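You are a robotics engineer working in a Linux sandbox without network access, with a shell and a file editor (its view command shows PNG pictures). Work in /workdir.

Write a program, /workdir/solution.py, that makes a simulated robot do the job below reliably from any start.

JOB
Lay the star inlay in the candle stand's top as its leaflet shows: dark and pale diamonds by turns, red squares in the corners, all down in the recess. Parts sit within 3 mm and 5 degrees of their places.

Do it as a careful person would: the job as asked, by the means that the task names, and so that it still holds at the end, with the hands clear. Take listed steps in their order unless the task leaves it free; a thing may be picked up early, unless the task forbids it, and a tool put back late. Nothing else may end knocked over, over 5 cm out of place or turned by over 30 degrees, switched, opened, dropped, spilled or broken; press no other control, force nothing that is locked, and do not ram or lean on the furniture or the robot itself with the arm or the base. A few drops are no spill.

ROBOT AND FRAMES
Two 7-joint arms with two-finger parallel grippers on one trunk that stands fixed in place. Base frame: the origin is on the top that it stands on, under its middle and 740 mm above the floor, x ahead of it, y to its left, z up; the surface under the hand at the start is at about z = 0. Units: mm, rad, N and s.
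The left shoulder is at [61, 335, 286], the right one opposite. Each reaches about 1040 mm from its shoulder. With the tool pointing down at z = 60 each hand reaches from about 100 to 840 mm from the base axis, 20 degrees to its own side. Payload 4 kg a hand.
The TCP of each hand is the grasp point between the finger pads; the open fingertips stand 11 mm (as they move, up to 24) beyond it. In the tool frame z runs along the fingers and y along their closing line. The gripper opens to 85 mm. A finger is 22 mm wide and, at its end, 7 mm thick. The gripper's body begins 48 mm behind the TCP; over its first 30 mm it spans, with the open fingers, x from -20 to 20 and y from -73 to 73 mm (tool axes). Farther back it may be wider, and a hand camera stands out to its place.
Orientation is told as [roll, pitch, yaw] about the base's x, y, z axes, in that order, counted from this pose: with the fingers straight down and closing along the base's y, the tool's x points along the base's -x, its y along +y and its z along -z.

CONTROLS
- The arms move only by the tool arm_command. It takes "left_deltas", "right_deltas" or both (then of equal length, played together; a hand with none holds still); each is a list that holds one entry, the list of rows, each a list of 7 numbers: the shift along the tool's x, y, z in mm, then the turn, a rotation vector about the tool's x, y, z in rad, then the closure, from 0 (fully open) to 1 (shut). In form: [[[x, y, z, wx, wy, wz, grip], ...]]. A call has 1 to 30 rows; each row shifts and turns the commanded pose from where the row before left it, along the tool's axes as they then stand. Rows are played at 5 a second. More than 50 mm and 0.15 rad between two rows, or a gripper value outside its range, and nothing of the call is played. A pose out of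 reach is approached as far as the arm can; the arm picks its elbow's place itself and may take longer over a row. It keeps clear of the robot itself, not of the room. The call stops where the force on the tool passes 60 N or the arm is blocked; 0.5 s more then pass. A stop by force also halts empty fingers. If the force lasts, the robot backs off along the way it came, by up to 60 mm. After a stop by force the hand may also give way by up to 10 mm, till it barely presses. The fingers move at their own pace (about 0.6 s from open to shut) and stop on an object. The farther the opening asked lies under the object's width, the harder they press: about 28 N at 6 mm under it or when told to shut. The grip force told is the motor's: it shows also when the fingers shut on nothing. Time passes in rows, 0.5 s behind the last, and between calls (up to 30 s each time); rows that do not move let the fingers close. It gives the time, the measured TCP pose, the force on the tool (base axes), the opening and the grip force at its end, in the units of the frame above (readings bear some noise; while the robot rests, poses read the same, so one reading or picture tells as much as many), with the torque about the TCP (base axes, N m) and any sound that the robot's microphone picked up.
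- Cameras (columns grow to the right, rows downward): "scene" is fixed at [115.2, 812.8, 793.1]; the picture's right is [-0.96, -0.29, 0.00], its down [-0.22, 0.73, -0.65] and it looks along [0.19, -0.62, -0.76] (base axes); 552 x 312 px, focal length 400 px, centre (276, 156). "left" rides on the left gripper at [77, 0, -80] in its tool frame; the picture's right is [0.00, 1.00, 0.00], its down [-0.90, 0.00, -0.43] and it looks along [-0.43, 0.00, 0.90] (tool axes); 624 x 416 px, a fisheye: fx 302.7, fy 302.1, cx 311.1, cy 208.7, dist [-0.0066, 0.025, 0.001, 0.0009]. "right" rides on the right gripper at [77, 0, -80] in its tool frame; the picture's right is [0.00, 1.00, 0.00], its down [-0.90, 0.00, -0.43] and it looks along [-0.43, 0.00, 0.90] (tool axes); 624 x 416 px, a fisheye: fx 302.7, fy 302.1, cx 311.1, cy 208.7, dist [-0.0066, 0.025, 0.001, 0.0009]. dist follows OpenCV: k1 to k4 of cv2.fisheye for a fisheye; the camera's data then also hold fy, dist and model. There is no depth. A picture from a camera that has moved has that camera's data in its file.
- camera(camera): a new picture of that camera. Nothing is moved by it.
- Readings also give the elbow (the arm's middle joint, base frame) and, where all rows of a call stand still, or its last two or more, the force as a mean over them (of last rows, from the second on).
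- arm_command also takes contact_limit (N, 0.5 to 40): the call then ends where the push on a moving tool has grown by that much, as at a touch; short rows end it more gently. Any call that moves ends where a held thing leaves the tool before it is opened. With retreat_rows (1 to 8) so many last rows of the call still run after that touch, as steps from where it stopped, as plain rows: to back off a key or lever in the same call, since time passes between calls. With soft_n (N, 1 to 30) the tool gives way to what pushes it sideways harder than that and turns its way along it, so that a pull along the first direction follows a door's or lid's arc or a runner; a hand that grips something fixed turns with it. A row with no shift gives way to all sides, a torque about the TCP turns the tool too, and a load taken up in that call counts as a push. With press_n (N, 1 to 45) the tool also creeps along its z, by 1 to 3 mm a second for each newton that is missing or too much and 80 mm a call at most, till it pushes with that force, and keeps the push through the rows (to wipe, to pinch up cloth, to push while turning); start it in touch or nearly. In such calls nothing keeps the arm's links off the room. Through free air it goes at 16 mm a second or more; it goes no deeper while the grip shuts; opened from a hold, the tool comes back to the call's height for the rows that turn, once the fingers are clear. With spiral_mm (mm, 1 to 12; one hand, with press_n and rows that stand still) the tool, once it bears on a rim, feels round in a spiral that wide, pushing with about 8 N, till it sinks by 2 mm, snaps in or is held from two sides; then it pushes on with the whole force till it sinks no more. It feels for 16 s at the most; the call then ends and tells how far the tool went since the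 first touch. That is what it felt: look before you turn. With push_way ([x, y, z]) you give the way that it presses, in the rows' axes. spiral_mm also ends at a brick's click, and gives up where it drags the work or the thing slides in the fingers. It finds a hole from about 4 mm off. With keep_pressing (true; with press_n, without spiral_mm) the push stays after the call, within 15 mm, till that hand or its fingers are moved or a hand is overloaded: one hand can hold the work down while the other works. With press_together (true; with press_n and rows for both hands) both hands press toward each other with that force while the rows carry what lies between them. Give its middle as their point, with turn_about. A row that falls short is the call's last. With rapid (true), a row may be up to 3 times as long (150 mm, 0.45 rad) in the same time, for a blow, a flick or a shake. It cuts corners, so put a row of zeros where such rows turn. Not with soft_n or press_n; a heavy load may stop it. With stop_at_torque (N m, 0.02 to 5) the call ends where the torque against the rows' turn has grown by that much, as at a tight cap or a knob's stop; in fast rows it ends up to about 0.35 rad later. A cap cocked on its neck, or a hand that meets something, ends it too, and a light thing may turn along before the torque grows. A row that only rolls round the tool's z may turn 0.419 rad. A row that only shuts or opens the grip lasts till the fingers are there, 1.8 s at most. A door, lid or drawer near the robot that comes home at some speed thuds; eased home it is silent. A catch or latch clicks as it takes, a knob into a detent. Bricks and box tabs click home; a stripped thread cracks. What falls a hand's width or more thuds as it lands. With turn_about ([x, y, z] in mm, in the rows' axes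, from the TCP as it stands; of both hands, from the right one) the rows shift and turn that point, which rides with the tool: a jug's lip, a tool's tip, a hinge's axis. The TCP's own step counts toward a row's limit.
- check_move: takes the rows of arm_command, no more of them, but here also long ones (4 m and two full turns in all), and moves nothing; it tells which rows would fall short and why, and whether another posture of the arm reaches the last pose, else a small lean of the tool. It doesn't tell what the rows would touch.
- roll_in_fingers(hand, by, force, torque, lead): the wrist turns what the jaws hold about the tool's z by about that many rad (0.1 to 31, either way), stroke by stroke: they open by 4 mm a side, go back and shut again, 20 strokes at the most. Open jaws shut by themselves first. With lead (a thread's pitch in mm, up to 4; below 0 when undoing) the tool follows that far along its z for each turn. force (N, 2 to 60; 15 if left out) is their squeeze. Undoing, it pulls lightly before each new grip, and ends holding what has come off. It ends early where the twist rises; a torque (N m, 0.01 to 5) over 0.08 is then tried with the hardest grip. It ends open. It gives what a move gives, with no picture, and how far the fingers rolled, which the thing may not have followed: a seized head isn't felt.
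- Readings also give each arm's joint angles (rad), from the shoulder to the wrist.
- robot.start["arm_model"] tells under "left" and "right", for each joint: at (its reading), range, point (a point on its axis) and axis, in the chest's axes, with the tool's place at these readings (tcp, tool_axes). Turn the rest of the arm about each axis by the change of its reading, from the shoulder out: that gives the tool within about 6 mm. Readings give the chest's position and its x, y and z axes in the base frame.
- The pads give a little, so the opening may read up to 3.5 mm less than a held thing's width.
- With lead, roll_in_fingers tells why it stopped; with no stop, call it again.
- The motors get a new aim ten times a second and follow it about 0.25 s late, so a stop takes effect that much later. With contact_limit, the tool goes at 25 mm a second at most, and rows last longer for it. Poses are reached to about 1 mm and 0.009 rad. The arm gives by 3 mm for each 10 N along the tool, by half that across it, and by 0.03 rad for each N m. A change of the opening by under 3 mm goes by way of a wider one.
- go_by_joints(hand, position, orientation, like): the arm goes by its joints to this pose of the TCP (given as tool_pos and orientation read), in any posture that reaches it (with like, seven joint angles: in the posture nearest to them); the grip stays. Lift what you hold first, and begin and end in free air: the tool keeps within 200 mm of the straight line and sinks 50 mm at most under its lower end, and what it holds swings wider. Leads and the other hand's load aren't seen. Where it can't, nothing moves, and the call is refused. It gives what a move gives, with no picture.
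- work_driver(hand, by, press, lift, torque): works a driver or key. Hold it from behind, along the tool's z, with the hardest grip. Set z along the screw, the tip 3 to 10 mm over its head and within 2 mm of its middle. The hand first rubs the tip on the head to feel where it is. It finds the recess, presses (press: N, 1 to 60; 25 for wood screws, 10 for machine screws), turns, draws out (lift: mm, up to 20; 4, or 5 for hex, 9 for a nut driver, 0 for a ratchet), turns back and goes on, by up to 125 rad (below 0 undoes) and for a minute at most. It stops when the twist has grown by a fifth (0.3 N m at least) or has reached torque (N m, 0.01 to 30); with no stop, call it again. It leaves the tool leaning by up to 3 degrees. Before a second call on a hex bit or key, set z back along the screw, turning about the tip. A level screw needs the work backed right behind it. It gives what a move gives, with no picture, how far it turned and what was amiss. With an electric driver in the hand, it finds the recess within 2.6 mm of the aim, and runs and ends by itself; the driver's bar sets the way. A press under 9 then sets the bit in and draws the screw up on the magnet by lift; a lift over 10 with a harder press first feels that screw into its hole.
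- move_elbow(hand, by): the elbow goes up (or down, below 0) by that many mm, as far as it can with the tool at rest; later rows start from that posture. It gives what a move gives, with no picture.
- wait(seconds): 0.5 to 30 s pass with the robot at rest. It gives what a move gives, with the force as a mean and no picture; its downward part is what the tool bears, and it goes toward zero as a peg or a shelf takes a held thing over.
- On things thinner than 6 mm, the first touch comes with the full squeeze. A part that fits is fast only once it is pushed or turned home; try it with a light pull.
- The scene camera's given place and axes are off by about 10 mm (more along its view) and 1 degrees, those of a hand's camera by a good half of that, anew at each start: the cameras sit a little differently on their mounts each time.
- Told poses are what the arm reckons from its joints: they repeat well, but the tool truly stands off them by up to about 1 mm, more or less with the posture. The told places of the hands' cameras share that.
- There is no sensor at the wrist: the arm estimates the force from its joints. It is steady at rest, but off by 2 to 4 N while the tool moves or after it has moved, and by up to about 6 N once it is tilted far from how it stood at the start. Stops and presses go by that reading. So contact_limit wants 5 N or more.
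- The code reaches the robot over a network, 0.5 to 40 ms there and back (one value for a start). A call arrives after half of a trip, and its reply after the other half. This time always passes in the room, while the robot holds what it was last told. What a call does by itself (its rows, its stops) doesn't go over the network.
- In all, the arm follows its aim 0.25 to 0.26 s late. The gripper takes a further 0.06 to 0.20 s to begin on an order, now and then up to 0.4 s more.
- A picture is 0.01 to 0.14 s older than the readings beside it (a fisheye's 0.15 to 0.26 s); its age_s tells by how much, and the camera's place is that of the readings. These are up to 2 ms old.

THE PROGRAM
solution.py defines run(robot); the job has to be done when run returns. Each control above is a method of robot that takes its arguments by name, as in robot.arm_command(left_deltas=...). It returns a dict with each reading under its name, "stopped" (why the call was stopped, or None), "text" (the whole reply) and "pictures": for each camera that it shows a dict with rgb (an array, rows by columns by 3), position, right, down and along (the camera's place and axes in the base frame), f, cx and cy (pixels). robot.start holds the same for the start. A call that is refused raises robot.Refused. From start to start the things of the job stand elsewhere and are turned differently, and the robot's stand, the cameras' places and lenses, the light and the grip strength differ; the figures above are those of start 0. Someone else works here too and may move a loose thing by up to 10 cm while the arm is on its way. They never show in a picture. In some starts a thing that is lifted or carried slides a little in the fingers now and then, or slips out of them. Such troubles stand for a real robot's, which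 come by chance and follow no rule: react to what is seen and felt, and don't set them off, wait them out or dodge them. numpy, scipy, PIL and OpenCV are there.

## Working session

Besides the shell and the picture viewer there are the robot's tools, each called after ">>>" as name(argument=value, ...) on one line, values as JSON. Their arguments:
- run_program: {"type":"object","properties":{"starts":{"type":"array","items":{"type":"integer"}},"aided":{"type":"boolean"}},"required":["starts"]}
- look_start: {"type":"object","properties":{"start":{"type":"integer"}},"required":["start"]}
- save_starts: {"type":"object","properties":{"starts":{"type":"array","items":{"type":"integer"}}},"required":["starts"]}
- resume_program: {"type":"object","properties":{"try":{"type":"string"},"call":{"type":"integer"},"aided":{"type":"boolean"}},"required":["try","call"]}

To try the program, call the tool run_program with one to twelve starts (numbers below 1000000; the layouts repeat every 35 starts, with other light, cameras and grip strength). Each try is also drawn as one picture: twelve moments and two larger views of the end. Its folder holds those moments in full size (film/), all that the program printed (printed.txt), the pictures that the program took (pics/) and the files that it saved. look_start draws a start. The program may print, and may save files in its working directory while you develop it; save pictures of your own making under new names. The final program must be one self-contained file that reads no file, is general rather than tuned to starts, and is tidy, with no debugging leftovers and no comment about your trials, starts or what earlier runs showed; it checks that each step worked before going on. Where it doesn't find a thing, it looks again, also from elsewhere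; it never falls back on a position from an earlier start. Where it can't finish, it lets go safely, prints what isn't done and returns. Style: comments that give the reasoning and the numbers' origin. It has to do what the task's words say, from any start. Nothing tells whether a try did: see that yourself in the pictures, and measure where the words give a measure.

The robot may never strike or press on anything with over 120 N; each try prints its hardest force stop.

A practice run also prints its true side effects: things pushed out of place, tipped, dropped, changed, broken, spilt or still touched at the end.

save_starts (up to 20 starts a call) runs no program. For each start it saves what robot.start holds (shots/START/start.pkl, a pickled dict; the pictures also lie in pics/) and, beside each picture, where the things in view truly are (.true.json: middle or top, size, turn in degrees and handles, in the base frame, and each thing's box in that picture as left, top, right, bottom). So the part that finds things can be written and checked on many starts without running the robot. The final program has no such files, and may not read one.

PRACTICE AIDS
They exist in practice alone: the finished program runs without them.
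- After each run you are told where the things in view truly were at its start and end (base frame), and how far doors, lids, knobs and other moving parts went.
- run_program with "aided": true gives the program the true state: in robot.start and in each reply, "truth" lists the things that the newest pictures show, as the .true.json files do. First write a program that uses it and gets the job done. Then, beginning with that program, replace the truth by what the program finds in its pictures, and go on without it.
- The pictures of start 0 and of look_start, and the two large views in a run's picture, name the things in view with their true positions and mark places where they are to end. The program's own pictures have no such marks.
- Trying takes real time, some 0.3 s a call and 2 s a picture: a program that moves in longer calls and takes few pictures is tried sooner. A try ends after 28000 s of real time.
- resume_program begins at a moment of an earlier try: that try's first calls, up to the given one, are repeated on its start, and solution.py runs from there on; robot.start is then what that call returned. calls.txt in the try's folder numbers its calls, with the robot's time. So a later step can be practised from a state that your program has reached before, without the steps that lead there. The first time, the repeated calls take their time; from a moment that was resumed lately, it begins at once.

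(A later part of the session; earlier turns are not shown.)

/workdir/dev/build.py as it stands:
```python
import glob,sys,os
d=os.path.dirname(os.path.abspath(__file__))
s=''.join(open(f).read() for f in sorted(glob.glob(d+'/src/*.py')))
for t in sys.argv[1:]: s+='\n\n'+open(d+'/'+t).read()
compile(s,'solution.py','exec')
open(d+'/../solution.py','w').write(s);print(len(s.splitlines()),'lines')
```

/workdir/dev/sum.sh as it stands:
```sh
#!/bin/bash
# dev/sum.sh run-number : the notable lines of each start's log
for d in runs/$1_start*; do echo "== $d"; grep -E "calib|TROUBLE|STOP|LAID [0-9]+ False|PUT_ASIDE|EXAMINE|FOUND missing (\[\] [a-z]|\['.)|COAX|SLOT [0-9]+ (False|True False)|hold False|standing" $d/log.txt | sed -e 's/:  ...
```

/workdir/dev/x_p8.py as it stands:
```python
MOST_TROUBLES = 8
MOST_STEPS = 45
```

```bash
cd /workdir && python3 dev/build.py log.py x_p8.py && wc -l solution.py dev/src/*.py && python3 -c "import ast;ast.parse(open('solution.py').read())" && diff -r dev/src dev/src_025 | head -200
```

```text
2415 lines
  2415 solution.py
   166 dev/src/a_geometry.py
   561 dev/src/b_vision.py
   115 dev/src/c_arm.py
   124 dev/src/d_hand.py
   187 dev/src/e_room.py
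   148 dev/src/f_grips.py
   318 dev/src/g_work.py
   698 dev/src/h_job.py
  4732 total
diff -r dev/src/e_room.py dev/src_025/e_room.py
9d8
< OVERHANG = 20.0             # half the gap between the bench's edge and the furniture beside it
45c44
<         self.plain = np.zeros(self.xy.shape[:2], bool)      # where the bench was seen with nothing on it
---
>         self.green = np.zeros(self.xy.shape[:2], bool)      # where the bench itself was seen
54,55c53,54
<         green, window = likeness(view.tone, "bench"), np.ones((7, 7))
<         bare = green > 0.5
---
>         green = likeness(view.tone, "bench") > 0.5
>         bare = green.copy()
63,64c62,63
<         bare = cv2.morphologyEx(np.uint8(bare & ~hand), cv2.MORPH_CLOSE, window)
<         bare = np.float32(cv2.morphologyEx(bare, cv2.MORPH_OPEN, window))
---
>         bare = cv2.morphologyEx(np.uint8(bare & ~hand), cv2.MORPH_CLOSE, np.ones((7, 7)))
>         bare = np.float32(cv2.morphologyEx(bare, cv2.MORPH_OPEN, np.ones((7, 7))))
72,74c71
<         # Small steel things mirror the bench's colour and pass as bare; their contrast gives them away.
<         even = cv2.morphologyEx(view.tone[..., 0], cv2.MORPH_GRADIENT, window) < 0.2
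<         self.plain |= free & (view.sample(np.float32(even & (cv2.erode(green, window) > 0.15)), pixels) > 0.9)
---
>         self.green |= free & (view.sample(np.float32(green), pixels) > 0.9)
78,86d74
<     def distances(self, taken):
<         """A map of how far each cell lies from the taken ones; below zero among them."""
<         outside, inside = (cv2.distanceTransform(np.uint8(m), cv2.DIST_L2, 5) for m in (taken == 0, taken))
<         return self.CELL * np.clip(outside - inside, -100, 100)
< 
<     def cells(self, points):
<         cells = np.round((points[..., :2] - self.CORNER) / self.CELL).astype(int)
<         return tuple(np.moveaxis(np.clip(cells, 0, np.array(self.height.shape) - 1), -1, 0))
< 
90,94c78,87
<             self.layers = [self.distances(cv2.morphologyEx(np.uint8(self.height > level), cv2.MORPH_OPEN,
<                                                            np.ones((3, 3)))) for level in self.LEVELS]
<         cells, least = self.cells(points), np.inf
<         for upto, distances in zip(self.LEVELS[1:] + (TALLEST,), self.layers):
<             beside, above = distances[cells], points[..., 2] - upto
---
>             self.layers = []
>             for level, upto in zip(self.LEVELS, self.LEVELS[1:] + (TALLEST,)):
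>                 taken = cv2.morphologyEx(np.uint8(self.height > level), cv2.MORPH_OPEN, np.ones((3, 3)))
>                 outside, inside = (cv2.distanceTransform(m, cv2.DIST_L2, 5) for m in (1 - taken, taken))
>                 self.layers.append((upto, self.CELL * np.clip(outside - inside, -100, 100)))
>         cells = np.round((points[..., :2] - self.CORNER) / self.CELL).astype(int)
>         i, j = np.moveaxis(np.clip(cells, 0, np.array(self.height.shape) - 1), -1, 0)
>         least = np.inf
>         for upto, distances in self.layers:
>             beside, above = distances[i, j], points[..., 2] - upto
99,117d91
<     def room_round(self, middles, radii):
<         """How far balls are from things. The robot's columns and post are in the plan too, but less
<         exactly than they are known, so they are left out here."""
<         free = self.clearance(middles) - radii
<         for foot in [np.zeros(2)] + [each.chain.shoulder[:2] for each in self.hands]:
<             free[length(middles[..., :2] - foot) < 85 + radii] = np.inf
<         return free
< 
<     def brushing(self, tools, opening):
<         """What tool poses cost on top of their risk if the hand would touch something there: more
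<         than another grip does. Where only the bench's edge is in the way, there is a bit more room."""
<         bench = np.zeros(self.height.shape, np.uint8)
<         cv2.fillConvexPoly(bench, cv2.convexHull(cv2.findNonZero(np.uint8(self.height == 0))), 1)
<         balls = hand_balls(opening)
<         middles, radii = in_poses(tools, balls[:, :3]), balls[:, 3]
<         free = self.room_round(middles, radii)
<         free += OVERHANG * (free + radii > self.distances(bench == 0)[self.cells(middles)] - 8)
<         return np.clip((4 - free.min(1)) / 2.5, 0, 3) ** 2
< 
137a112,115
>         # The robot's columns and post are in the plan too, but less exactly.
>         free = self.clearance(middles) - radii
>         for foot in [np.zeros(2)] + [each.chain.shoulder[:2] for each in self.hands]:
>             free[length(middles[..., :2] - foot) < 85 + radii] = np.inf
139c117
<                 + (np.maximum(0, 12 - self.room_round(middles, radii).min(1)) / 14) ** 2)
---
>                 + (np.maximum(0, 12 - free.min(1)) / 14) ** 2)
diff -r dev/src/h_job.py dev/src_025/h_job.py
256,257c256
<         brushing = self.room.brushing(np.concatenate([tools, backed_off(tools, height)]), opening)
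<         return q, np.where(fine, np.maximum(cost, above) + brushing.reshape(2, -1).max(0), np.inf)
---
>         return q, np.where(fine, np.maximum(cost, above), np.inf)
465d463
<         self.take_in(view)
515,516c513
<         free = np.minimum(self.room.distances(~self.room.plain)[::4, ::4].ravel() + 5,      # less its blur
<                           TOP.outside(carry(inverse(work.top), spots)) - 10)
---
>         free = np.minimum(self.room.clearance(spots), TOP.outside(carry(inverse(work.top), spots)) - 10)
519a517
>         green = cv2.blur(np.float32(self.room.green), (17, 17))[::4, ::4].ravel()       # not the pad's edge
521c519,520
<                  + length(spots - hand.aim[:3, 3]) / 300 + self.chance.uniform(0, 0.5, len(spots)))
---
>                  + 10 * (1 - green) + length(spots - hand.aim[:3, 3]) / 300
>                  + self.chance.uniform(0, 0.5, len(spots)))
```

>>> run_program(starts=[60,61,62,63,64,82])

```text
start 60: the program ran to its end; ended at 527 s after 360 calls; force stops 0; side effects: none; picture: runs/026_start60/film.png
truly, at the start (base frame, mm): candle stand top middle [290.0, 545.0, 14.0], turned -90.0 degrees; walnut diamond middle [173.0, 840.0, 7.0], turned -142.0 degrees; holly diamond middle [92.0, 669.0, 7.0], turned 159.0 degrees; walnut diamond middle [262.0, 731.0, 7.0], turned 18.0 degrees; holly diamond middle [425.0, 836.0, 7.0], turned -176.0 degrees; walnut diamond middle [50.0, 496.0, 7.0], turned -113.0 degrees; holly diamond middle [209.0, 297.0, 7.0], turned -50.0 degrees; walnut diamond middle [324.0, 268.0, 7.0], turned -13.0 degrees; holly diamond middle [263.0, 380.0, 7.0], turned 1.0 degrees; padauk square middle [520.0, 816.0, 7.0], turned -37.0 degrees; padauk square middle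 [393.0, 712.0, 7.0], turned 113.0 degrees; padauk square middle [419.0, 393.0, 7.0], turned 8.0 degrees; padauk square middle [425.0, 282.0, 7.0], turned -4.0 degrees; spray gun leaflet middle [569.0, -60.0, 133.0], turned -90.0 degrees; retaining ring middle [297.0, 185.0, 12.0], turned -90.0 degrees; air cap middle [233.0, 142.0, 18.0], turned -90.0 degrees
truly, at the end (base frame, mm): candle stand top middle [290.0, 545.0, 14.0], turned -90.0 degrees; walnut diamond middle [254.0, 530.0, 26.0], turned 22.0 degrees; holly diamond middle [305.0, 580.0, 26.0], turned 66.0 degrees; walnut diamond middle [275.0, 582.0, 26.0], turned -68.0 degrees; holly diamond middle [254.0, 561.0, 26.0], turned -22.0 degrees; walnut diamond middle [327.0, 560.0, 26.0], turned -158.0 degrees; holly diamond middle [275.0, 509.0, 26.0], turned 67.0 degrees; walnut diamond middle [305.0, 508.0, 26.0], turned 113.0 degrees; holly diamond middle [326.0, 529.0, 26.0], turned -23.0 degrees; padauk square middle [239.0, 494.0, 26.0], turned 0.0 degrees; padauk square middle [341.0, 596.0, 26.0], turned 90.0 degrees; padauk square middle [239.0, 596.0, 26.0], turned 0.0 degrees; padauk square middle [341.0, 494.0, 26.0], turned 90.0 degrees; inlay leaflet middle [569.0, 545.0, 133.0], turned -90.0 degrees; fluid nozzle middle [223.0, 215.0, 11.0], turned -90.0 degrees; retaining ring middle [297.0, 185.0, 12.0], turned -90.0 degrees
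truly, parts that move: right pull-out support slides from 0 (shut) to 260 (open) mm: 0 at the start, 0 to 0 on the way, 0 at the end
The star is laid.
END t=527 cpu=50 laid 12 views 80 mem 231

start 61: the program ran to its end; ended at 672 s after 446 calls; force stops 0; side effects: none; picture: runs/026_start61/film.png
truly, at the start (base frame, mm): candle stand top middle [340.0, 195.0, 14.0], turned -90.0 degrees; walnut diamond middle [33.0, 434.0, 7.0], turned 68.0 degrees; holly diamond middle [278.0, 399.0, 7.0], turned -25.0 degrees; walnut diamond middle [389.0, 461.0, 7.0], turned 145.0 degrees; holly diamond middle [285.0, 509.0, 7.0], turned -36.0 degrees; walnut diamond middle [179.0, 1.0, 7.0], turned -9.0 degrees; holly diamond middle [234.0, -58.0, 7.0], turned 179.0 degrees; walnut diamond middle [323.0, -63.0, 7.0], turned -54.0 degrees; holly diamond middle [304.0, 24.0, 7.0], turned -12.0 degrees; padauk square middle [504.0, 454.0, 7.0], turned -87.0 degrees; padauk square middle [468.0, 375.0, 7.0], turned -107.0 degrees; padauk square middle [474.0, 16.0, 7.0], turned -23.0 degrees; padauk square middle [525.0, -94.0, 7.0], turned 72.0 degrees; inlay leaflet middle [619.0, 195.0, 133.0], turned -90.0 degrees; retaining ring middle [347.0, -165.0, 12.0], turned -90.0 degrees; fluid nozzle middle [273.0, -135.0, 11.0], turned -90.0 degrees
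truly, at the end (base frame, mm): candle stand top middle [340.0, 195.0, 14.0], turned -90.0 degrees; walnut diamond middle [325.0, 231.0, 26.0], turned 112.0 degrees; holly diamond middle [305.0, 209.0, 26.0], turned -23.0 degrees; walnut diamond middle [377.0, 210.0, 26.0], turned 23.0 degrees; holly diamond middle [354.0, 230.0, 26.0], turned -113.0 degrees; walnut diamond middle [303.0, 179.0, 26.0], turned 22.0 degrees; holly diamond middle [324.0, 158.0, 26.0], turned -112.0 degrees; walnut diamond middle [356.0, 158.0, 26.0], turned -67.0 degrees; holly diamond middle [376.0, 179.0, 26.0], turned -23.0 degrees; padauk square middle [289.0, 144.0, 26.0], turned 90.0 degrees; padauk square middle [289.0, 245.0, 26.0], turned -90.0 degrees; padauk square middle [391.0, 144.0, 26.0], turned 0.0 degrees; padauk square middle [391.0, 246.0, 26.0], turned 90.0 degrees; inlay leaflet middle [619.0, 195.0, 133.0], turned -90.0 degrees; fluid nozzle middle [273.0, -135.0, 11.0], turned -90.0 degrees; air baffle middle [205.0, -135.0, 5.0], turned -90.0 degrees
truly, parts that move: right pull-out support slides from 0 (shut) to 260 (open) mm: 0 at the start, 0 to 0 on the way, 0 at the end
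Looking again: the fingers missed a red square.
The star is laid.
END t=672 cpu=63 laid 12 views 91 mem 234

start 62: the program ran to its end; ended at 616 s after 426 calls; force stops 0; side effects: none; picture: runs/026_start62/film.png
truly, at the start (base frame, mm): candle stand top middle [295.0, 136.0, 14.0], turned -89.0 degrees; walnut diamond middle [155.0, 422.0, 7.0], turned -97.0 degrees; holly diamond middle [152.0, 326.0, 7.0], turned -119.0 degrees; walnut diamond middle [325.0, 329.0, 7.0], turned 3.0 degrees; holly diamond middle [315.0, 393.0, 7.0], turned 12.0 degrees; walnut diamond middle [108.0, -55.0, 7.0], turned 70.0 degrees; holly diamond middle [245.0, -121.0, 7.0], turned -86.0 degrees; walnut diamond middle [415.0, -152.0, 7.0], turned 171.0 degrees; holly diamond middle [305.0, -69.0, 7.0], turned 112.0 degrees; padauk square middle [464.0, 431.0, 7.0], turned -64.0 degrees; padauk square middle [419.0, 334.0, 7.0], turned 48.0 degrees; padauk square middle [372.0, -92.0, 7.0], turned -94.0 degrees; padauk square middle [512.0, -140.0, 7.0], turned -34.0 degrees; retaining ring middle [297.0, -215.0, 12.0], turned -90.0 degrees; inlay leaflet middle [570.0, 146.0, 133.0], turned -90.0 degrees; fluid nozzle middle [223.0, -185.0, 11.0], turned -90.0 degrees
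truly, at the end (base frame, mm): candle stand top middle [295.0, 136.0, 14.0], turned -89.0 degrees; walnut diamond middle [312.0, 100.0, 26.0], turned 114.0 degrees; holly diamond middle [311.0, 173.0, 26.0], turned -112.0 degrees; walnut diamond middle [259.0, 120.0, 26.0], turned 24.0 degrees; holly diamond middle [259.0, 151.0, 26.0], turned -22.0 degrees; walnut diamond middle [279.0, 173.0, 26.0], turned 113.0 degrees; holly diamond middle [282.0, 101.0, 26.0], turned -111.0 degrees; walnut diamond middle [331.0, 152.0, 26.0], turned -157.0 degrees; holly diamond middle [330.0, 122.0, 26.0], turned 157.0 degrees; padauk square middle [243.0, 187.0, 26.0], turned 91.0 degrees; padauk square middle [346.0, 188.0, 26.0], turned 1.0 degrees; padauk square middle [347.0, 86.0, 26.0], turned -89.0 degrees; padauk square middle [245.0, 84.0, 26.0], turned 1.0 degrees; inlay leaflet middle [570.0, 146.0, 133.0], turned -90.0 degrees; fluid nozzle middle [223.0, -185.0, 11.0], turned -90.0 degrees; retaining ring middle [297.0, -215.0, 12.0], turned -90.0 degrees
truly, parts that move: right pull-out support slides from 0 (shut) to 260 (open) mm: 0 at the start, 0 to 0 on the way, 0 at the end
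The star is laid.
END t=616 cpu=59 laid 12 views 92 mem 230

start 63: the program ran to its end; ended at 559 s after 379 calls; force stops 0; side effects: none; picture: runs/026_start63/film.png
truly, at the start (base frame, mm): candle stand top middle [340.0, 195.0, 14.0], turned -90.0 degrees; walnut diamond middle [145.0, 365.0, 7.0], turned 79.0 degrees; holly diamond middle [86.0, 226.0, 7.0], turned 81.0 degrees; walnut diamond middle [332.0, 374.0, 7.0], turned 7.0 degrees; holly diamond middle [354.0, 440.0, 7.0], turned -7.0 degrees; walnut diamond middle [148.0, 48.0, 7.0], turned 6.0 degrees; holly diamond middle [256.0, -57.0, 7.0], turned 1.0 degrees; walnut diamond middle [465.0, -119.0, 7.0], turned 38.0 degrees; holly diamond middle [329.0, 45.0, 7.0], turned 2.0 degrees; padauk square middle [442.0, 478.0, 7.0], turned -76.0 degrees; padauk square middle [456.0, 411.0, 7.0], turned 8.0 degrees; padauk square middle [473.0, 27.0, 7.0], turned 1.0 degrees; padauk square middle [342.0, -28.0, 7.0], turned 35.0 degrees; inlay leaflet middle [619.0, 207.0, 133.0], turned -89.0 degrees; fluid nozzle middle [273.0, -135.0, 11.0], turned -90.0 degrees; retaining ring middle [347.0, -165.0, 12.0], turned -90.0 degrees
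truly, at the end (base frame, mm): candle stand top middle [340.0, 195.0, 14.0], turned -90.0 degrees; walnut diamond middle [376.0, 209.0, 26.0], turned 23.0 degrees; holly diamond middle [304.0, 210.0, 26.0], turned 158.0 degrees; walnut diamond middle [325.0, 232.0, 26.0], turned -67.0 degrees; holly diamond middle [325.0, 159.0, 26.0], turned -111.0 degrees; walnut diamond middle [303.0, 180.0, 26.0], turned 23.0 degrees; holly diamond middle [376.0, 180.0, 26.0], turned -22.0 degrees; walnut diamond middle [355.0, 158.0, 26.0], turned 113.0 degrees; holly diamond middle [355.0, 230.0, 26.0], turned 67.0 degrees; padauk square middle [289.0, 144.0, 26.0], turned -90.0 degrees; padauk square middle [391.0, 246.0, 26.0], turned 0.0 degrees; padauk square middle [289.0, 246.0, 26.0], turned -180.0 degrees; padauk square middle [391.0, 144.0, 26.0], turned 90.0 degrees; inlay leaflet middle [619.0, 207.0, 133.0], turned -89.0 degrees; fluid nozzle middle [273.0, -135.0, 11.0], turned -90.0 degrees; retaining ring middle [347.0, -165.0, 12.0], turned -90.0 degrees
truly, parts that move: right pull-out support slides from 0 (shut) to 260 (open) mm: 0 at the start, 0 to 0 on the way, 0 at the end
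Looking again: a dark diamond may not sit in its place.
The star is laid.
END t=558 cpu=52 laid 12 views 85 mem 229

start 64: the program ran to its end; ended at 893 s after 589 calls; force stops 0; side effects: none; picture: runs/026_start64/film.png
truly, at the start (base frame, mm): candle stand top middle [350.0, 192.0, 14.0], turned -90.0 degrees; walnut diamond middle [137.0, 404.0, 7.0], turned -84.0 degrees; holly diamond middle [257.0, 393.0, 7.0], turned -19.0 degrees; walnut diamond middle [369.0, 361.0, 7.0], turned 2.0 degrees; holly diamond middle [344.0, 476.0, 7.0], turned -175.0 degrees; walnut diamond middle [230.0, 7.0, 7.0], turned 1.0 degrees; holly diamond middle [226.0, -64.0, 7.0], turned -6.0 degrees; walnut diamond middle [452.0, -93.0, 7.0], turned 85.0 degrees; holly diamond middle [347.0, -13.0, 7.0], turned -35.0 degrees; padauk square middle [449.0, 462.0, 7.0], turned 173.0 degrees; padauk square middle [450.0, 387.0, 7.0], turned 112.0 degrees; padauk square middle [458.0, 10.0, 7.0], turned -48.0 degrees; padauk square middle [537.0, -141.0, 7.0], turned -6.0 degrees; retaining ring middle [347.0, -165.0, 12.0], turned -90.0 degrees; fluid nozzle middle [273.0, -135.0, 11.0], turned -90.0 degrees; air baffle middle [205.0, -135.0, 5.0], turned -90.0 degrees
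truly, at the end (base frame, mm): candle stand top middle [349.0, 191.0, 14.0], turned -90.0 degrees; walnut diamond middle [334.0, 228.0, 26.0], turned -67.0 degrees; holly diamond middle [364.0, 228.0, 26.0], turned -113.0 degrees; walnut diamond middle [365.0, 155.0, 26.0], turned -67.0 degrees; holly diamond middle [314.0, 206.0, 26.0], turned 157.0 degrees; walnut diamond middle [386.0, 207.0, 26.0], turned 23.0 degrees; holly diamond middle [335.0, 156.0, 26.0], turned 68.0 degrees; walnut diamond middle [312.0, 176.0, 26.0], turned 24.0 degrees; holly diamond middle [385.0, 176.0, 26.0], turned -21.0 degrees; padauk square middle [400.0, 243.0, 26.0], turned -180.0 degrees; padauk square middle [298.0, 140.0, 26.0], turned 90.0 degrees; padauk square middle [401.0, 141.0, 26.0], turned 0.0 degrees; padauk square middle [298.0, 242.0, 26.0], turned 91.0 degrees; inlay leaflet middle [620.0, 190.0, 133.0], turned -91.0 degrees; fluid nozzle middle [273.0, -135.0, 11.0], turned -90.0 degrees; retaining ring middle [347.0, -165.0, 12.0], turned -90.0 degrees
truly, parts that move: right pull-out support slides from 0 (shut) to 260 (open) mm: 0 at the start, 0 to 0 on the way, 0 at the end
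Looking again: a red square has slid in the fingers.
Looking again: the left arm was stopped: stopped (left hand): the held thing left the tool; the commanded pose is now the measured one.
Looking again: the fingers missed a dark diamond.
Looking again: a dark diamond has slid in the fingers.
Looking again: a dark diamond slipped out of the fingers.
Looking again: a dark diamond slipped out of the fingers.
The star is laid.
END t=892 cpu=87 laid 12 views 121 mem 233

start 82: the program ran to its end; ended at 491 s after 355 calls; force stops 0; side effects: none; picture: runs/026_start82/film.png
truly, at the start (base frame, mm): candle stand top middle [340.0, 495.0, 14.0], turned -90.0 degrees; walnut diamond middle [101.0, 625.0, 7.0], turned 32.0 degrees; holly diamond middle [225.0, 661.0, 7.0], turned 3.0 degrees; walnut diamond middle [362.0, 693.0, 7.0], turned 8.0 degrees; holly diamond middle [383.0, 761.0, 7.0], turned 2.0 degrees; walnut diamond middle [173.0, 336.0, 7.0], turned 121.0 degrees; holly diamond middle [268.0, 266.0, 7.0], turned -49.0 degrees; walnut diamond middle [364.0, 220.0, 7.0], turned 54.0 degrees; holly diamond middle [384.0, 303.0, 7.0], turned 12.0 degrees; padauk square middle [546.0, 763.0, 7.0], turned -127.0 degrees; padauk square middle [467.0, 716.0, 7.0], turned -64.0 degrees; padauk square middle [479.0, 253.0, 7.0], turned -80.0 degrees; padauk square middle [505.0, 170.0, 7.0], turned -12.0 degrees; inlay leaflet middle [619.0, 495.0, 133.0], turned -90.0 degrees; air cap middle [283.0, 92.0, 18.0], turned -90.0 degrees; retaining ring middle [347.0, 135.0, 12.0], turned -90.0 degrees
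truly, at the end (base frame, mm): candle stand top middle [340.0, 495.0, 14.0], turned -90.0 degrees; walnut diamond middle [325.0, 532.0, 26.0], turned -67.0 degrees; holly diamond middle [375.0, 480.0, 26.0], turned -22.0 degrees; walnut diamond middle [377.0, 510.0, 26.0], turned 23.0 degrees; holly diamond middle [305.0, 510.0, 26.0], turned -24.0 degrees; walnut diamond middle [303.0, 480.0, 26.0], turned -157.0 degrees; holly diamond middle [324.0, 459.0, 26.0], turned 68.0 degrees; walnut diamond middle [355.0, 458.0, 26.0], turned 113.0 degrees; holly diamond middle [356.0, 531.0, 26.0], turned 66.0 degrees; padauk square middle [289.0, 444.0, 26.0], turned 180.0 degrees; padauk square middle [392.0, 546.0, 26.0], turned -90.0 degrees; padauk square middle [289.0, 546.0, 26.0], turned 0.0 degrees; padauk square middle [391.0, 444.0, 26.0], turned 0.0 degrees; inlay leaflet middle [619.0, 495.0, 133.0], turned -90.0 degrees; fluid nozzle middle [273.0, 165.0, 11.0], turned -90.0 degrees; air baffle middle [205.0, 165.0, 5.0], turned -90.0 degrees
truly, parts that move: right pull-out support slides from 0 (shut) to 260 (open) mm: 0 at the start, 0 to 0 on the way, 0 at the end
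The star is laid.
END t=490 cpu=47 laid 12 views 77 mem 233
```

```bash
cd /workdir && dev/sum.sh 026 2>&1 | cut -c1-220 | head -80
```

```text
== runs/026_start60
  55.1 calib [-0.91 -4.09 10.9  -1.21 -1.84 -1.57  0.04  0.3  -0.64 -5.72] (290.7 545.4 23.8 y-0.4 t0.1) dis 0.44
== runs/026_start61
  53.1 calib [ 0.65  2.12  2.3   4.75 -5.6  -2.17  2.8  -0.16 -0.58 -2.91] (340.3 194.8 23.8 y0.0 t0.0) dis 0.33
 127.8 TROUBLE the fingers missed a red square (470.6 16.7 28.3 y-22.7 t0.0)
 148.3   standing red -1.00 False
 148.3   FOUND missing ['red'] 
 148.3 EXAMINE [474.81  14.96  12.99]
 440.1 PUT_ASIDE
== runs/026_start62
  52.0 calib [ 0.8   2.1   1.   -1.69  0.65  2.63 -3.95 -0.99  1.64 -3.12] (296.0 137.1 24.0 y1.0 t0.1) dis 0.29
 328.3 PUT_ASIDE
 507.4 PUT_ASIDE
 565.9   SLOT 8 False False col 1.0 | [0.5  0.54 0.  ] [ 0.   0.  -0.7] s0.80 n48 | [0.27 0.93 1.08] [-7.4  1.3  0.1] s0.98 n65
 565.9   FOUND missing [] p(310.0 173.8 33.0 y68.6 t8.1)
 565.9 COAX pale (14.1 36.5 9.1 y67.6 t8.0) -> (15.0 36.5 8.0 y66.7 t0.0)
 579.5 STOP stopped in row 14 (left hand) (313.8 172.1 55.9 y-111.6 t0.1) [-0.5, -0.7, 2.3]
 580.8 STOP stopped in row 4 (left hand) (313.9 172.1 55.9 y-111.6 t0.1) [0.1, -0.9, 2.0]
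 585.1   COAXED 0.04 [-3.6, -6.8, 8.6] t: 585.1 left_tool_pos: [314.8, 171.4, 56.0] left_orientation: [0.0, -0.004, -1.95] left_force: [-3.6, -6.8, 8.6] left_ft_torque: [
== runs/026_start63
  53.9 calib [-0.18  0.55  3.97 -2.45 -3.2  -2.45 -0.67 -0.78 -0.37 -4.28] (339.4 195.5 24.0 y0.0 t0.0) dis 0.13
 317.1 PUT_ASIDE
 387.4   LAID 4 False exp [1.28 0.04] 0.0 | [-0.25 -0.48 -0.  ] [-0.   0.   0.2] s0.92 n22
 387.4 TROUBLE a dark diamond may not sit in its place (353.4 185.9 109.5 y44.8 t26.0)
== runs/026_start64
  54.3 calib [ 1.42 -2.04  4.33  2.3   4.97 -0.93  3.36 -2.04  0.49 -1.64] (349.3 190.8 23.9 y0.3 t0.1) dis 0.26
 117.1 TROUBLE a red square has slid in the fingers (398.5 241.1 86.3 y90.7 t0.5)
 118.0 PUT_ASIDE
 128.9 STOP stopped in row 14 (left hand) (98.6 -119.8 31.5 y60.1 t0.2) [0.2, -0.6, 2.3]
 174.9 TROUBLE the left arm was stopped: stopped (left hand): the held thing left the tool; the commanded pose is now the measured one (403.6 242.1 87.3 y-90.2 t0.1)
 190.8   SLOT 0 True False col 0.8333333333333334 | [-0.89  0.58 -0.  ] [ 0.  -0.   0.6] s0.19 n10 | [-1.38  0.11 -1.79] [-2.   3.7  0.8] s0.32 n21
 190.8   FOUND missing [] r(388.2 233.6 34.3 y6.8 t5.0)
 207.5 PUT_ASIDE
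 357.0 TROUBLE the fingers missed a dark diamond (361.2 357.9 29.7 y-156.9 t0.2)
 375.3 EXAMINE [368.67 360.31  12.98]
 450.0 TROUBLE a dark diamond has slid in the fingers (337.3 220.2 88.2 y135.4 t0.3)
 450.9 PUT_ASIDE
 461.7 STOP stopped in row 14 (left hand) (468.6 442.6 37.0 y-157.9 t0.4) [-0.3, -0.8, 6.3]
 463.0 STOP stopped in row 4 (left hand) (468.0 442.5 37.4 y-157.4 t0.5) [-0.6, -1.0, 1.9]
 463.0 TROUBLE a dark diamond slipped out of the fingers (468.0 442.5 37.4 y-157.4 t0.5)
 485.1 EXAMINE [468.01 442.54  37.39]
 592.9 PUT_ASIDE
 639.4 TROUBLE a dark diamond slipped out of the fingers (102.9 -147.8 84.6 y111.8 t0.2)
 640.1 STOP stopped in row 1 (left hand): the held thing left the tool; the commanded pose is now the measured one (102.9 -147.8 84.6 y111.8 t0.2) [-1.1, 1.1, -1.3]
 659.4   standing dark 0.76 (340.7 153.4 38.4 y-115.6 t54.9)
 659.4   FOUND missing ['dark'] 
 659.4 EXAMINE [ 102.89 -147.78   84.6 ]
== runs/026_start82
  52.6 calib [-1.09 -2.52 -1.23 -0.84 -8.67 -2.63  1.45  0.84  0.58 -4.94] (340.3 495.4 23.9 y-0.2 t0.1) dis 0.25
```

>>> run_program(starts=[65,66,67,68,69,93])

```text
start 65: the program ran to its end; ended at 732 s after 493 calls; force stops 0; side effects: none; picture: runs/027_start65/film.png
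truly, at the start (base frame, mm): candle stand top middle [284.0, 443.0, 14.0], turned -88.0 degrees; walnut diamond middle [29.0, 608.0, 7.0], turned -27.0 degrees; holly diamond middle [204.0, 628.0, 7.0], turned -10.0 degrees; walnut diamond middle [303.0, 642.0, 7.0], turned -1.0 degrees; holly diamond middle [290.0, 720.0, 7.0], turned 66.0 degrees; walnut diamond middle [207.0, 272.0, 7.0], turned 9.0 degrees; holly diamond middle [87.0, 239.0, 7.0], turned -21.0 degrees; walnut diamond middle [286.0, 183.0, 7.0], turned 58.0 degrees; holly diamond middle [309.0, 282.0, 7.0], turned 0.0 degrees; padauk square middle [408.0, 736.0, 7.0], turned 6.0 degrees; padauk square middle [409.0, 657.0, 7.0], turned -93.0 degrees; padauk square middle [405.0, 273.0, 7.0], turned -88.0 degrees; padauk square middle [369.0, 200.0, 7.0], turned 110.0 degrees; retaining ring middle [297.0, 85.0, 12.0], turned -90.0 degrees; air cap middle [233.0, 42.0, 18.0], turned -90.0 degrees; spray gun leaflet middle [569.0, -160.0, 133.0], turned -90.0 degrees
truly, at the end (base frame, mm): candle stand top middle [282.0, 443.0, 14.0], turned -89.0 degrees; walnut diamond middle [266.0, 479.0, 26.0], turned -66.0 degrees; holly diamond middle [319.0, 429.0, 26.0], turned -22.0 degrees; walnut diamond middle [319.0, 459.0, 26.0], turned -156.0 degrees; holly diamond middle [297.0, 479.0, 26.0], turned 69.0 degrees; walnut diamond middle [247.0, 426.0, 26.0], turned 22.0 degrees; holly diamond middle [247.0, 457.0, 26.0], turned -21.0 degrees; walnut diamond middle [299.0, 407.0, 26.0], turned 113.0 degrees; holly diamond middle [269.0, 407.0, 26.0], turned 67.0 degrees; padauk square middle [233.0, 391.0, 26.0], turned -180.0 degrees; padauk square middle [230.0, 493.0, 26.0], turned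 -179.0 degrees; padauk square middle [335.0, 393.0, 26.0], turned 1.0 degrees; padauk square middle [332.0, 495.0, 26.0], turned -179.0 degrees; inlay leaflet middle [551.0, 449.0, 133.0], turned -88.0 degrees; fluid nozzle middle [223.0, 115.0, 11.0], turned -90.0 degrees; air baffle middle [155.0, 115.0, 5.0], turned -90.0 degrees
truly, parts that move: right pull-out support slides from 0 (shut) to 260 (open) mm: 0 at the start, 0 to 0 on the way, 0 at the end
Looking again: a red square has slid in the fingers.
Looking again: a pale diamond has slid in the fingers.
Looking again: a pale diamond slipped out of the fingers.
The star is laid.
END t=732 cpu=61 laid 12 views 103 mem 230

start 66: the program ran to its end; ended at 759 s after 495 calls; force stops 0; side effects: none; picture: runs/027_start66/film.png
truly, at the start (base frame, mm): candle stand top middle [293.0, 538.0, 14.0], turned -88.0 degrees; walnut diamond middle [102.0, 735.0, 7.0], turned 179.0 degrees; holly diamond middle [74.0, 662.0, 7.0], turned 15.0 degrees; walnut diamond middle [323.0, 721.0, 7.0], turned -11.0 degrees; holly diamond middle [267.0, 821.0, 7.0], turned -152.0 degrees; walnut diamond middle [34.0, 432.0, 7.0], turned 93.0 degrees; holly diamond middle [226.0, 287.0, 7.0], turned -52.0 degrees; walnut diamond middle [365.0, 235.0, 7.0], turned -81.0 degrees; holly diamond middle [328.0, 354.0, 7.0], turned 169.0 degrees; padauk square middle [485.0, 813.0, 7.0], turned 51.0 degrees; padauk square middle [414.0, 721.0, 7.0], turned -68.0 degrees; padauk square middle [421.0, 350.0, 7.0], turned 18.0 degrees; padauk square middle [466.0, 231.0, 7.0], turned -31.0 degrees; spray gun leaflet middle [569.0, -60.0, 133.0], turned -90.0 degrees; retaining ring middle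 [297.0, 185.0, 12.0], turned -90.0 degrees; air cap middle [233.0, 142.0, 18.0], turned -90.0 degrees
truly, at the end (base frame, mm): candle stand top middle [293.0, 538.0, 14.0], turned -88.0 degrees; walnut diamond middle [276.0, 574.0, 26.0], turned 115.0 degrees; holly diamond middle [328.0, 524.0, 26.0], turned -20.0 degrees; walnut diamond middle [329.0, 554.0, 26.0], turned -155.0 degrees; holly diamond middle [257.0, 551.0, 26.0], turned 160.0 degrees; walnut diamond middle [309.0, 501.0, 26.0], turned 116.0 degrees; holly diamond middle [279.0, 502.0, 26.0], turned 70.0 degrees; walnut diamond middle [256.0, 521.0, 26.0], turned 25.0 degrees; holly diamond middle [305.0, 573.0, 26.0], turned -110.0 degrees; padauk square middle [243.0, 484.0, 26.0], turned -88.0 degrees; padauk square middle [346.0, 489.0, 26.0], turned -88.0 degrees; padauk square middle [239.0, 586.0, 26.0], turned -178.0 degrees; padauk square middle [342.0, 591.0, 26.0], turned 2.0 degrees; inlay leaflet middle [569.0, 545.0, 133.0], turned -90.0 degrees; fluid nozzle middle [223.0, 215.0, 11.0], turned -90.0 degrees; retaining ring middle [297.0, 185.0, 12.0], turned -90.0 degrees
truly, parts that move: right pull-out support slides from 0 (shut) to 260 (open) mm: 0 at the start, 0 to 0 on the way, 0 at the end
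Looking again: a red square has slid in the fingers.
Looking again: a red square slipped out of the fingers.
Looking again: a red square is no longer where it was.
Looking again: the dark diamond sits badly in the fingers.
Looking again: the left arm was stopped: stopped (left hand): the held thing left the tool; the commanded pose is now the measured one.
The star is laid.
END t=759 cpu=74 laid 12 views 107 mem 230

start 67: the program ran to its end; ended at 605 s after 420 calls; force stops 0; side effects: none; picture: runs/027_start67/film.png
truly, at the start (base frame, mm): candle stand top middle [290.0, 545.0, 14.0], turned -90.0 degrees; walnut diamond middle [56.0, 738.0, 7.0], turned 41.0 degrees; holly diamond middle [97.0, 606.0, 7.0], turned 177.0 degrees; walnut diamond middle [277.0, 758.0, 7.0], turned 57.0 degrees; holly diamond middle [137.0, 732.0, 7.0], turned -102.0 degrees; walnut diamond middle [80.0, 436.0, 7.0], turned 56.0 degrees; holly diamond middle [177.0, 285.0, 7.0], turned 151.0 degrees; walnut diamond middle [277.0, 282.0, 7.0], turned 21.0 degrees; holly diamond middle [200.0, 363.0, 7.0], turned -168.0 degrees; padauk square middle [353.0, 812.0, 7.0], turned -5.0 degrees; padauk square middle [404.0, 722.0, 7.0], turned -90.0 degrees; padauk square middle [347.0, 371.0, 7.0], turned -92.0 degrees; padauk square middle [362.0, 238.0, 7.0], turned -171.0 degrees; spray gun leaflet middle [569.0, -60.0, 133.0], turned -90.0 degrees; air cap middle [233.0, 142.0, 18.0], turned -90.0 degrees; retaining ring middle [297.0, 185.0, 12.0], turned -90.0 degrees
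truly, at the end (base frame, mm): 
truly, parts that move: right pull-out support slides from 0 (shut) to 260 (open) mm: 0 at the start, 0 to 0 on the way, 0 at the end
Looking again: a red square has slid in the fingers.
Looking again: the left arm was stopped: stopped (left hand): the held thing left the tool; the commanded pose is now the measured one.
Looking again: the left arm was stopped: stopped (left hand): the held thing left the tool; the commanded pose is now the measured one.
The star is laid.
END t=605 cpu=64 laid 12 views 93 mem 230

start 68: the program ran to its end; ended at 711 s after 474 calls; force stops 0; side effects: none; picture: runs/027_start68/film.png
truly, at the start (base frame, mm): candle stand top middle [290.0, 445.0, 14.0], turned -90.0 degrees; walnut diamond middle [52.0, 558.0, 7.0], turned 53.0 degrees; holly diamond middle [195.0, 654.0, 7.0], turned 50.0 degrees; walnut diamond middle [303.0, 648.0, 7.0], turned -22.0 degrees; holly diamond middle [318.0, 712.0, 7.0], turned -173.0 degrees; walnut diamond middle [68.0, 407.0, 7.0], turned -5.0 degrees; holly diamond middle [89.0, 195.0, 7.0], turned 23.0 degrees; walnut diamond middle [287.0, 174.0, 7.0], turned -79.0 degrees; holly diamond middle [287.0, 267.0, 7.0], turned -135.0 degrees; padauk square middle [479.0, 706.0, 7.0], turned 22.0 degrees; padauk square middle [407.0, 657.0, 7.0], turned -78.0 degrees; padauk square middle [391.0, 202.0, 7.0], turned -168.0 degrees; padauk square middle [462.0, 127.0, 7.0], turned -123.0 degrees; retaining ring middle [297.0, 85.0, 12.0], turned -90.0 degrees; air cap middle [233.0, 42.0, 18.0], turned -90.0 degrees; fluid nozzle middle [223.0, 115.0, 11.0], turned -90.0 degrees
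truly, at the end (base frame, mm): candle stand top middle [290.0, 444.0, 14.0], turned -90.0 degrees; walnut diamond middle [305.0, 408.0, 26.0], turned -67.0 degrees; holly diamond middle [325.0, 431.0, 26.0], turned -22.0 degrees; walnut diamond middle [327.0, 460.0, 26.0], turned -158.0 degrees; holly diamond middle [305.0, 481.0, 26.0], turned -113.0 degrees; walnut diamond middle [254.0, 430.0, 26.0], turned -157.0 degrees; holly diamond middle [255.0, 460.0, 26.0], turned 158.0 degrees; walnut diamond middle [275.0, 481.0, 26.0], turned -67.0 degrees; holly diamond middle [275.0, 409.0, 26.0], turned -112.0 degrees; padauk square middle [239.0, 393.0, 26.0], turned -90.0 degrees; padauk square middle [340.0, 395.0, 26.0], turned -90.0 degrees; padauk square middle [341.0, 496.0, 26.0], turned -90.0 degrees; padauk square middle [239.0, 495.0, 26.0], turned -90.0 degrees; inlay leaflet middle [573.0, 442.0, 133.0], turned -90.0 degrees; fluid nozzle middle [223.0, 115.0, 11.0], turned -90.0 degrees; retaining ring middle [297.0, 85.0, 12.0], turned -90.0 degrees
truly, parts that move: right pull-out support slides from 0 (shut) to 260 (open) mm: 0 at the start, 0 to 0 on the way, 0 at the end
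Looking again: the dark diamond sits badly in the fingers.
Looking again: a pale diamond has slid in the fingers.
Looking again: the left arm was stopped: stopped (left hand): the held thing left the tool; the commanded pose is now the measured one.
The star is laid.
END t=711 cpu=60 laid 12 views 97 mem 229

start 69: the program ran to its end; ended at 803 s after 531 calls; force stops 0; side effects: none; picture: runs/027_start69/film.png
truly, at the start (base frame, mm): candle stand top middle [289.0, 554.0, 14.0], turned -92.0 degrees; walnut diamond middle [89.0, 784.0, 7.0], turned -19.0 degrees; holly diamond middle [108.0, 714.0, 7.0], turned -166.0 degrees; walnut diamond middle [326.0, 735.0, 7.0], turned 3.0 degrees; holly diamond middle [216.0, 755.0, 7.0], turned -2.0 degrees; walnut diamond middle [39.0, 452.0, 7.0], turned -178.0 degrees; holly diamond middle [199.0, 278.0, 7.0], turned 1.0 degrees; walnut diamond middle [401.0, 257.0, 7.0], turned -16.0 degrees; holly diamond middle [264.0, 360.0, 7.0], turned -168.0 degrees; padauk square middle [407.0, 800.0, 7.0], turned 180.0 degrees; padauk square middle [417.0, 731.0, 7.0], turned -103.0 degrees; padauk square middle [400.0, 356.0, 7.0], turned 19.0 degrees; padauk square middle [486.0, 253.0, 7.0], turned 152.0 degrees; spray gun leaflet middle [569.0, -60.0, 133.0], turned -90.0 degrees; inlay leaflet middle [567.0, 553.0, 133.0], turned -88.0 degrees; retaining ring middle [297.0, 185.0, 12.0], turned -90.0 degrees
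truly, at the end (base frame, mm): candle stand top middle [289.0, 554.0, 14.0], turned -92.0 degrees; walnut diamond middle [275.0, 590.0, 26.0], turned -69.0 degrees; holly diamond middle [254.0, 569.0, 26.0], turned 155.0 degrees; walnut diamond middle [327.0, 568.0, 26.0], turned 21.0 degrees; holly diamond middle [324.0, 539.0, 26.0], turned -24.0 degrees; walnut diamond middle [252.0, 539.0, 26.0], turned -159.0 degrees; holly diamond middle [274.0, 519.0, 26.0], turned 65.0 degrees; walnut diamond middle [304.0, 516.0, 26.0], turned 111.0 degrees; holly diamond middle [305.0, 589.0, 26.0], turned -113.0 degrees; padauk square middle [342.0, 603.0, 26.0], turned 179.0 degrees; padauk square middle [237.0, 504.0, 26.0], turned 179.0 degrees; padauk square middle [339.0, 501.0, 26.0], turned -1.0 degrees; padauk square middle [239.0, 606.0, 26.0], turned -92.0 degrees; inlay leaflet middle [567.0, 553.0, 133.0], turned -88.0 degrees; fluid nozzle middle [223.0, 215.0, 11.0], turned -90.0 degrees; air baffle middle [155.0, 215.0, 5.0], turned -90.0 degrees
truly, parts that move: right pull-out support slides from 0 (shut) to 260 (open) mm: 0 at the start, 0 to 0 on the way, 0 at the end
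Looking again: a red square has slid in the fingers.
Looking again: the left arm was stopped: stopped (left hand): the held thing left the tool; the commanded pose is now the measured one.
Looking again: a dark diamond has slid in the fingers.
Looking again: a pale diamond has slid in the fingers.
The star is laid.
END t=803 cpu=70 laid 12 views 113 mem 230

start 93: the program ran to its end; ended at 602 s after 415 calls; force stops 0; side effects: none; picture: runs/027_start93/film.png
truly, at the start (base frame, mm): candle stand top middle [340.0, 195.0, 14.0], turned -90.0 degrees; walnut diamond middle [161.0, 437.0, 7.0], turned 16.0 degrees; holly diamond middle [268.0, 396.0, 7.0], turned 1.0 degrees; walnut diamond middle [401.0, 357.0, 7.0], turned 6.0 degrees; holly diamond middle [353.0, 486.0, 7.0], turned -173.0 degrees; walnut diamond middle [253.0, -7.0, 7.0], turned 3.0 degrees; holly diamond middle [241.0, -71.0, 7.0], turned -164.0 degrees; walnut diamond middle [350.0, -100.0, 7.0], turned -178.0 degrees; holly diamond middle [366.0, -2.0, 7.0], turned -3.0 degrees; padauk square middle [614.0, 496.0, 7.0], turned 137.0 degrees; padauk square middle [430.0, 416.0, 7.0], turned -95.0 degrees; padauk square middle [450.0, -34.0, 7.0], turned 149.0 degrees; padauk square middle [540.0, -122.0, 7.0], turned 151.0 degrees; retaining ring middle [347.0, -165.0, 12.0], turned -90.0 degrees; fluid nozzle middle [273.0, -135.0, 11.0], turned -90.0 degrees; air cap middle [283.0, -208.0, 18.0], turned -90.0 degrees
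truly, at the end (base frame, mm): candle stand top middle [340.0, 195.0, 14.0], turned -90.0 degrees; walnut diamond middle [303.0, 179.0, 26.0], turned -157.0 degrees; holly diamond middle [304.0, 210.0, 26.0], turned -23.0 degrees; walnut diamond middle [325.0, 232.0, 26.0], turned -68.0 degrees; holly diamond middle [354.0, 230.0, 26.0], turned -113.0 degrees; walnut diamond middle [377.0, 210.0, 26.0], turned 23.0 degrees; holly diamond middle [325.0, 159.0, 26.0], turned -112.0 degrees; walnut diamond middle [355.0, 158.0, 26.0], turned -67.0 degrees; holly diamond middle [375.0, 180.0, 26.0], turned -22.0 degrees; padauk square middle [289.0, 246.0, 26.0], turned 0.0 degrees; padauk square middle [391.0, 144.0, 26.0], turned 180.0 degrees; padauk square middle [391.0, 246.0, 26.0], turned -180.0 degrees; padauk square middle [289.0, 144.0, 26.0], turned -180.0 degrees; inlay leaflet middle [610.0, 209.0, 133.0], turned -94.0 degrees; fluid nozzle middle [273.0, -135.0, 11.0], turned -90.0 degrees; air baffle middle [205.0, -135.0, 5.0], turned -90.0 degrees
truly, parts that move: right pull-out support slides from 0 (shut) to 260 (open) mm: 0 at the start, 0 to 0 on the way, 0 at the end
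Looking again: the fingers missed a red square.
The star is laid.
END t=602 cpu=57 laid 12 views 87 mem 231
```

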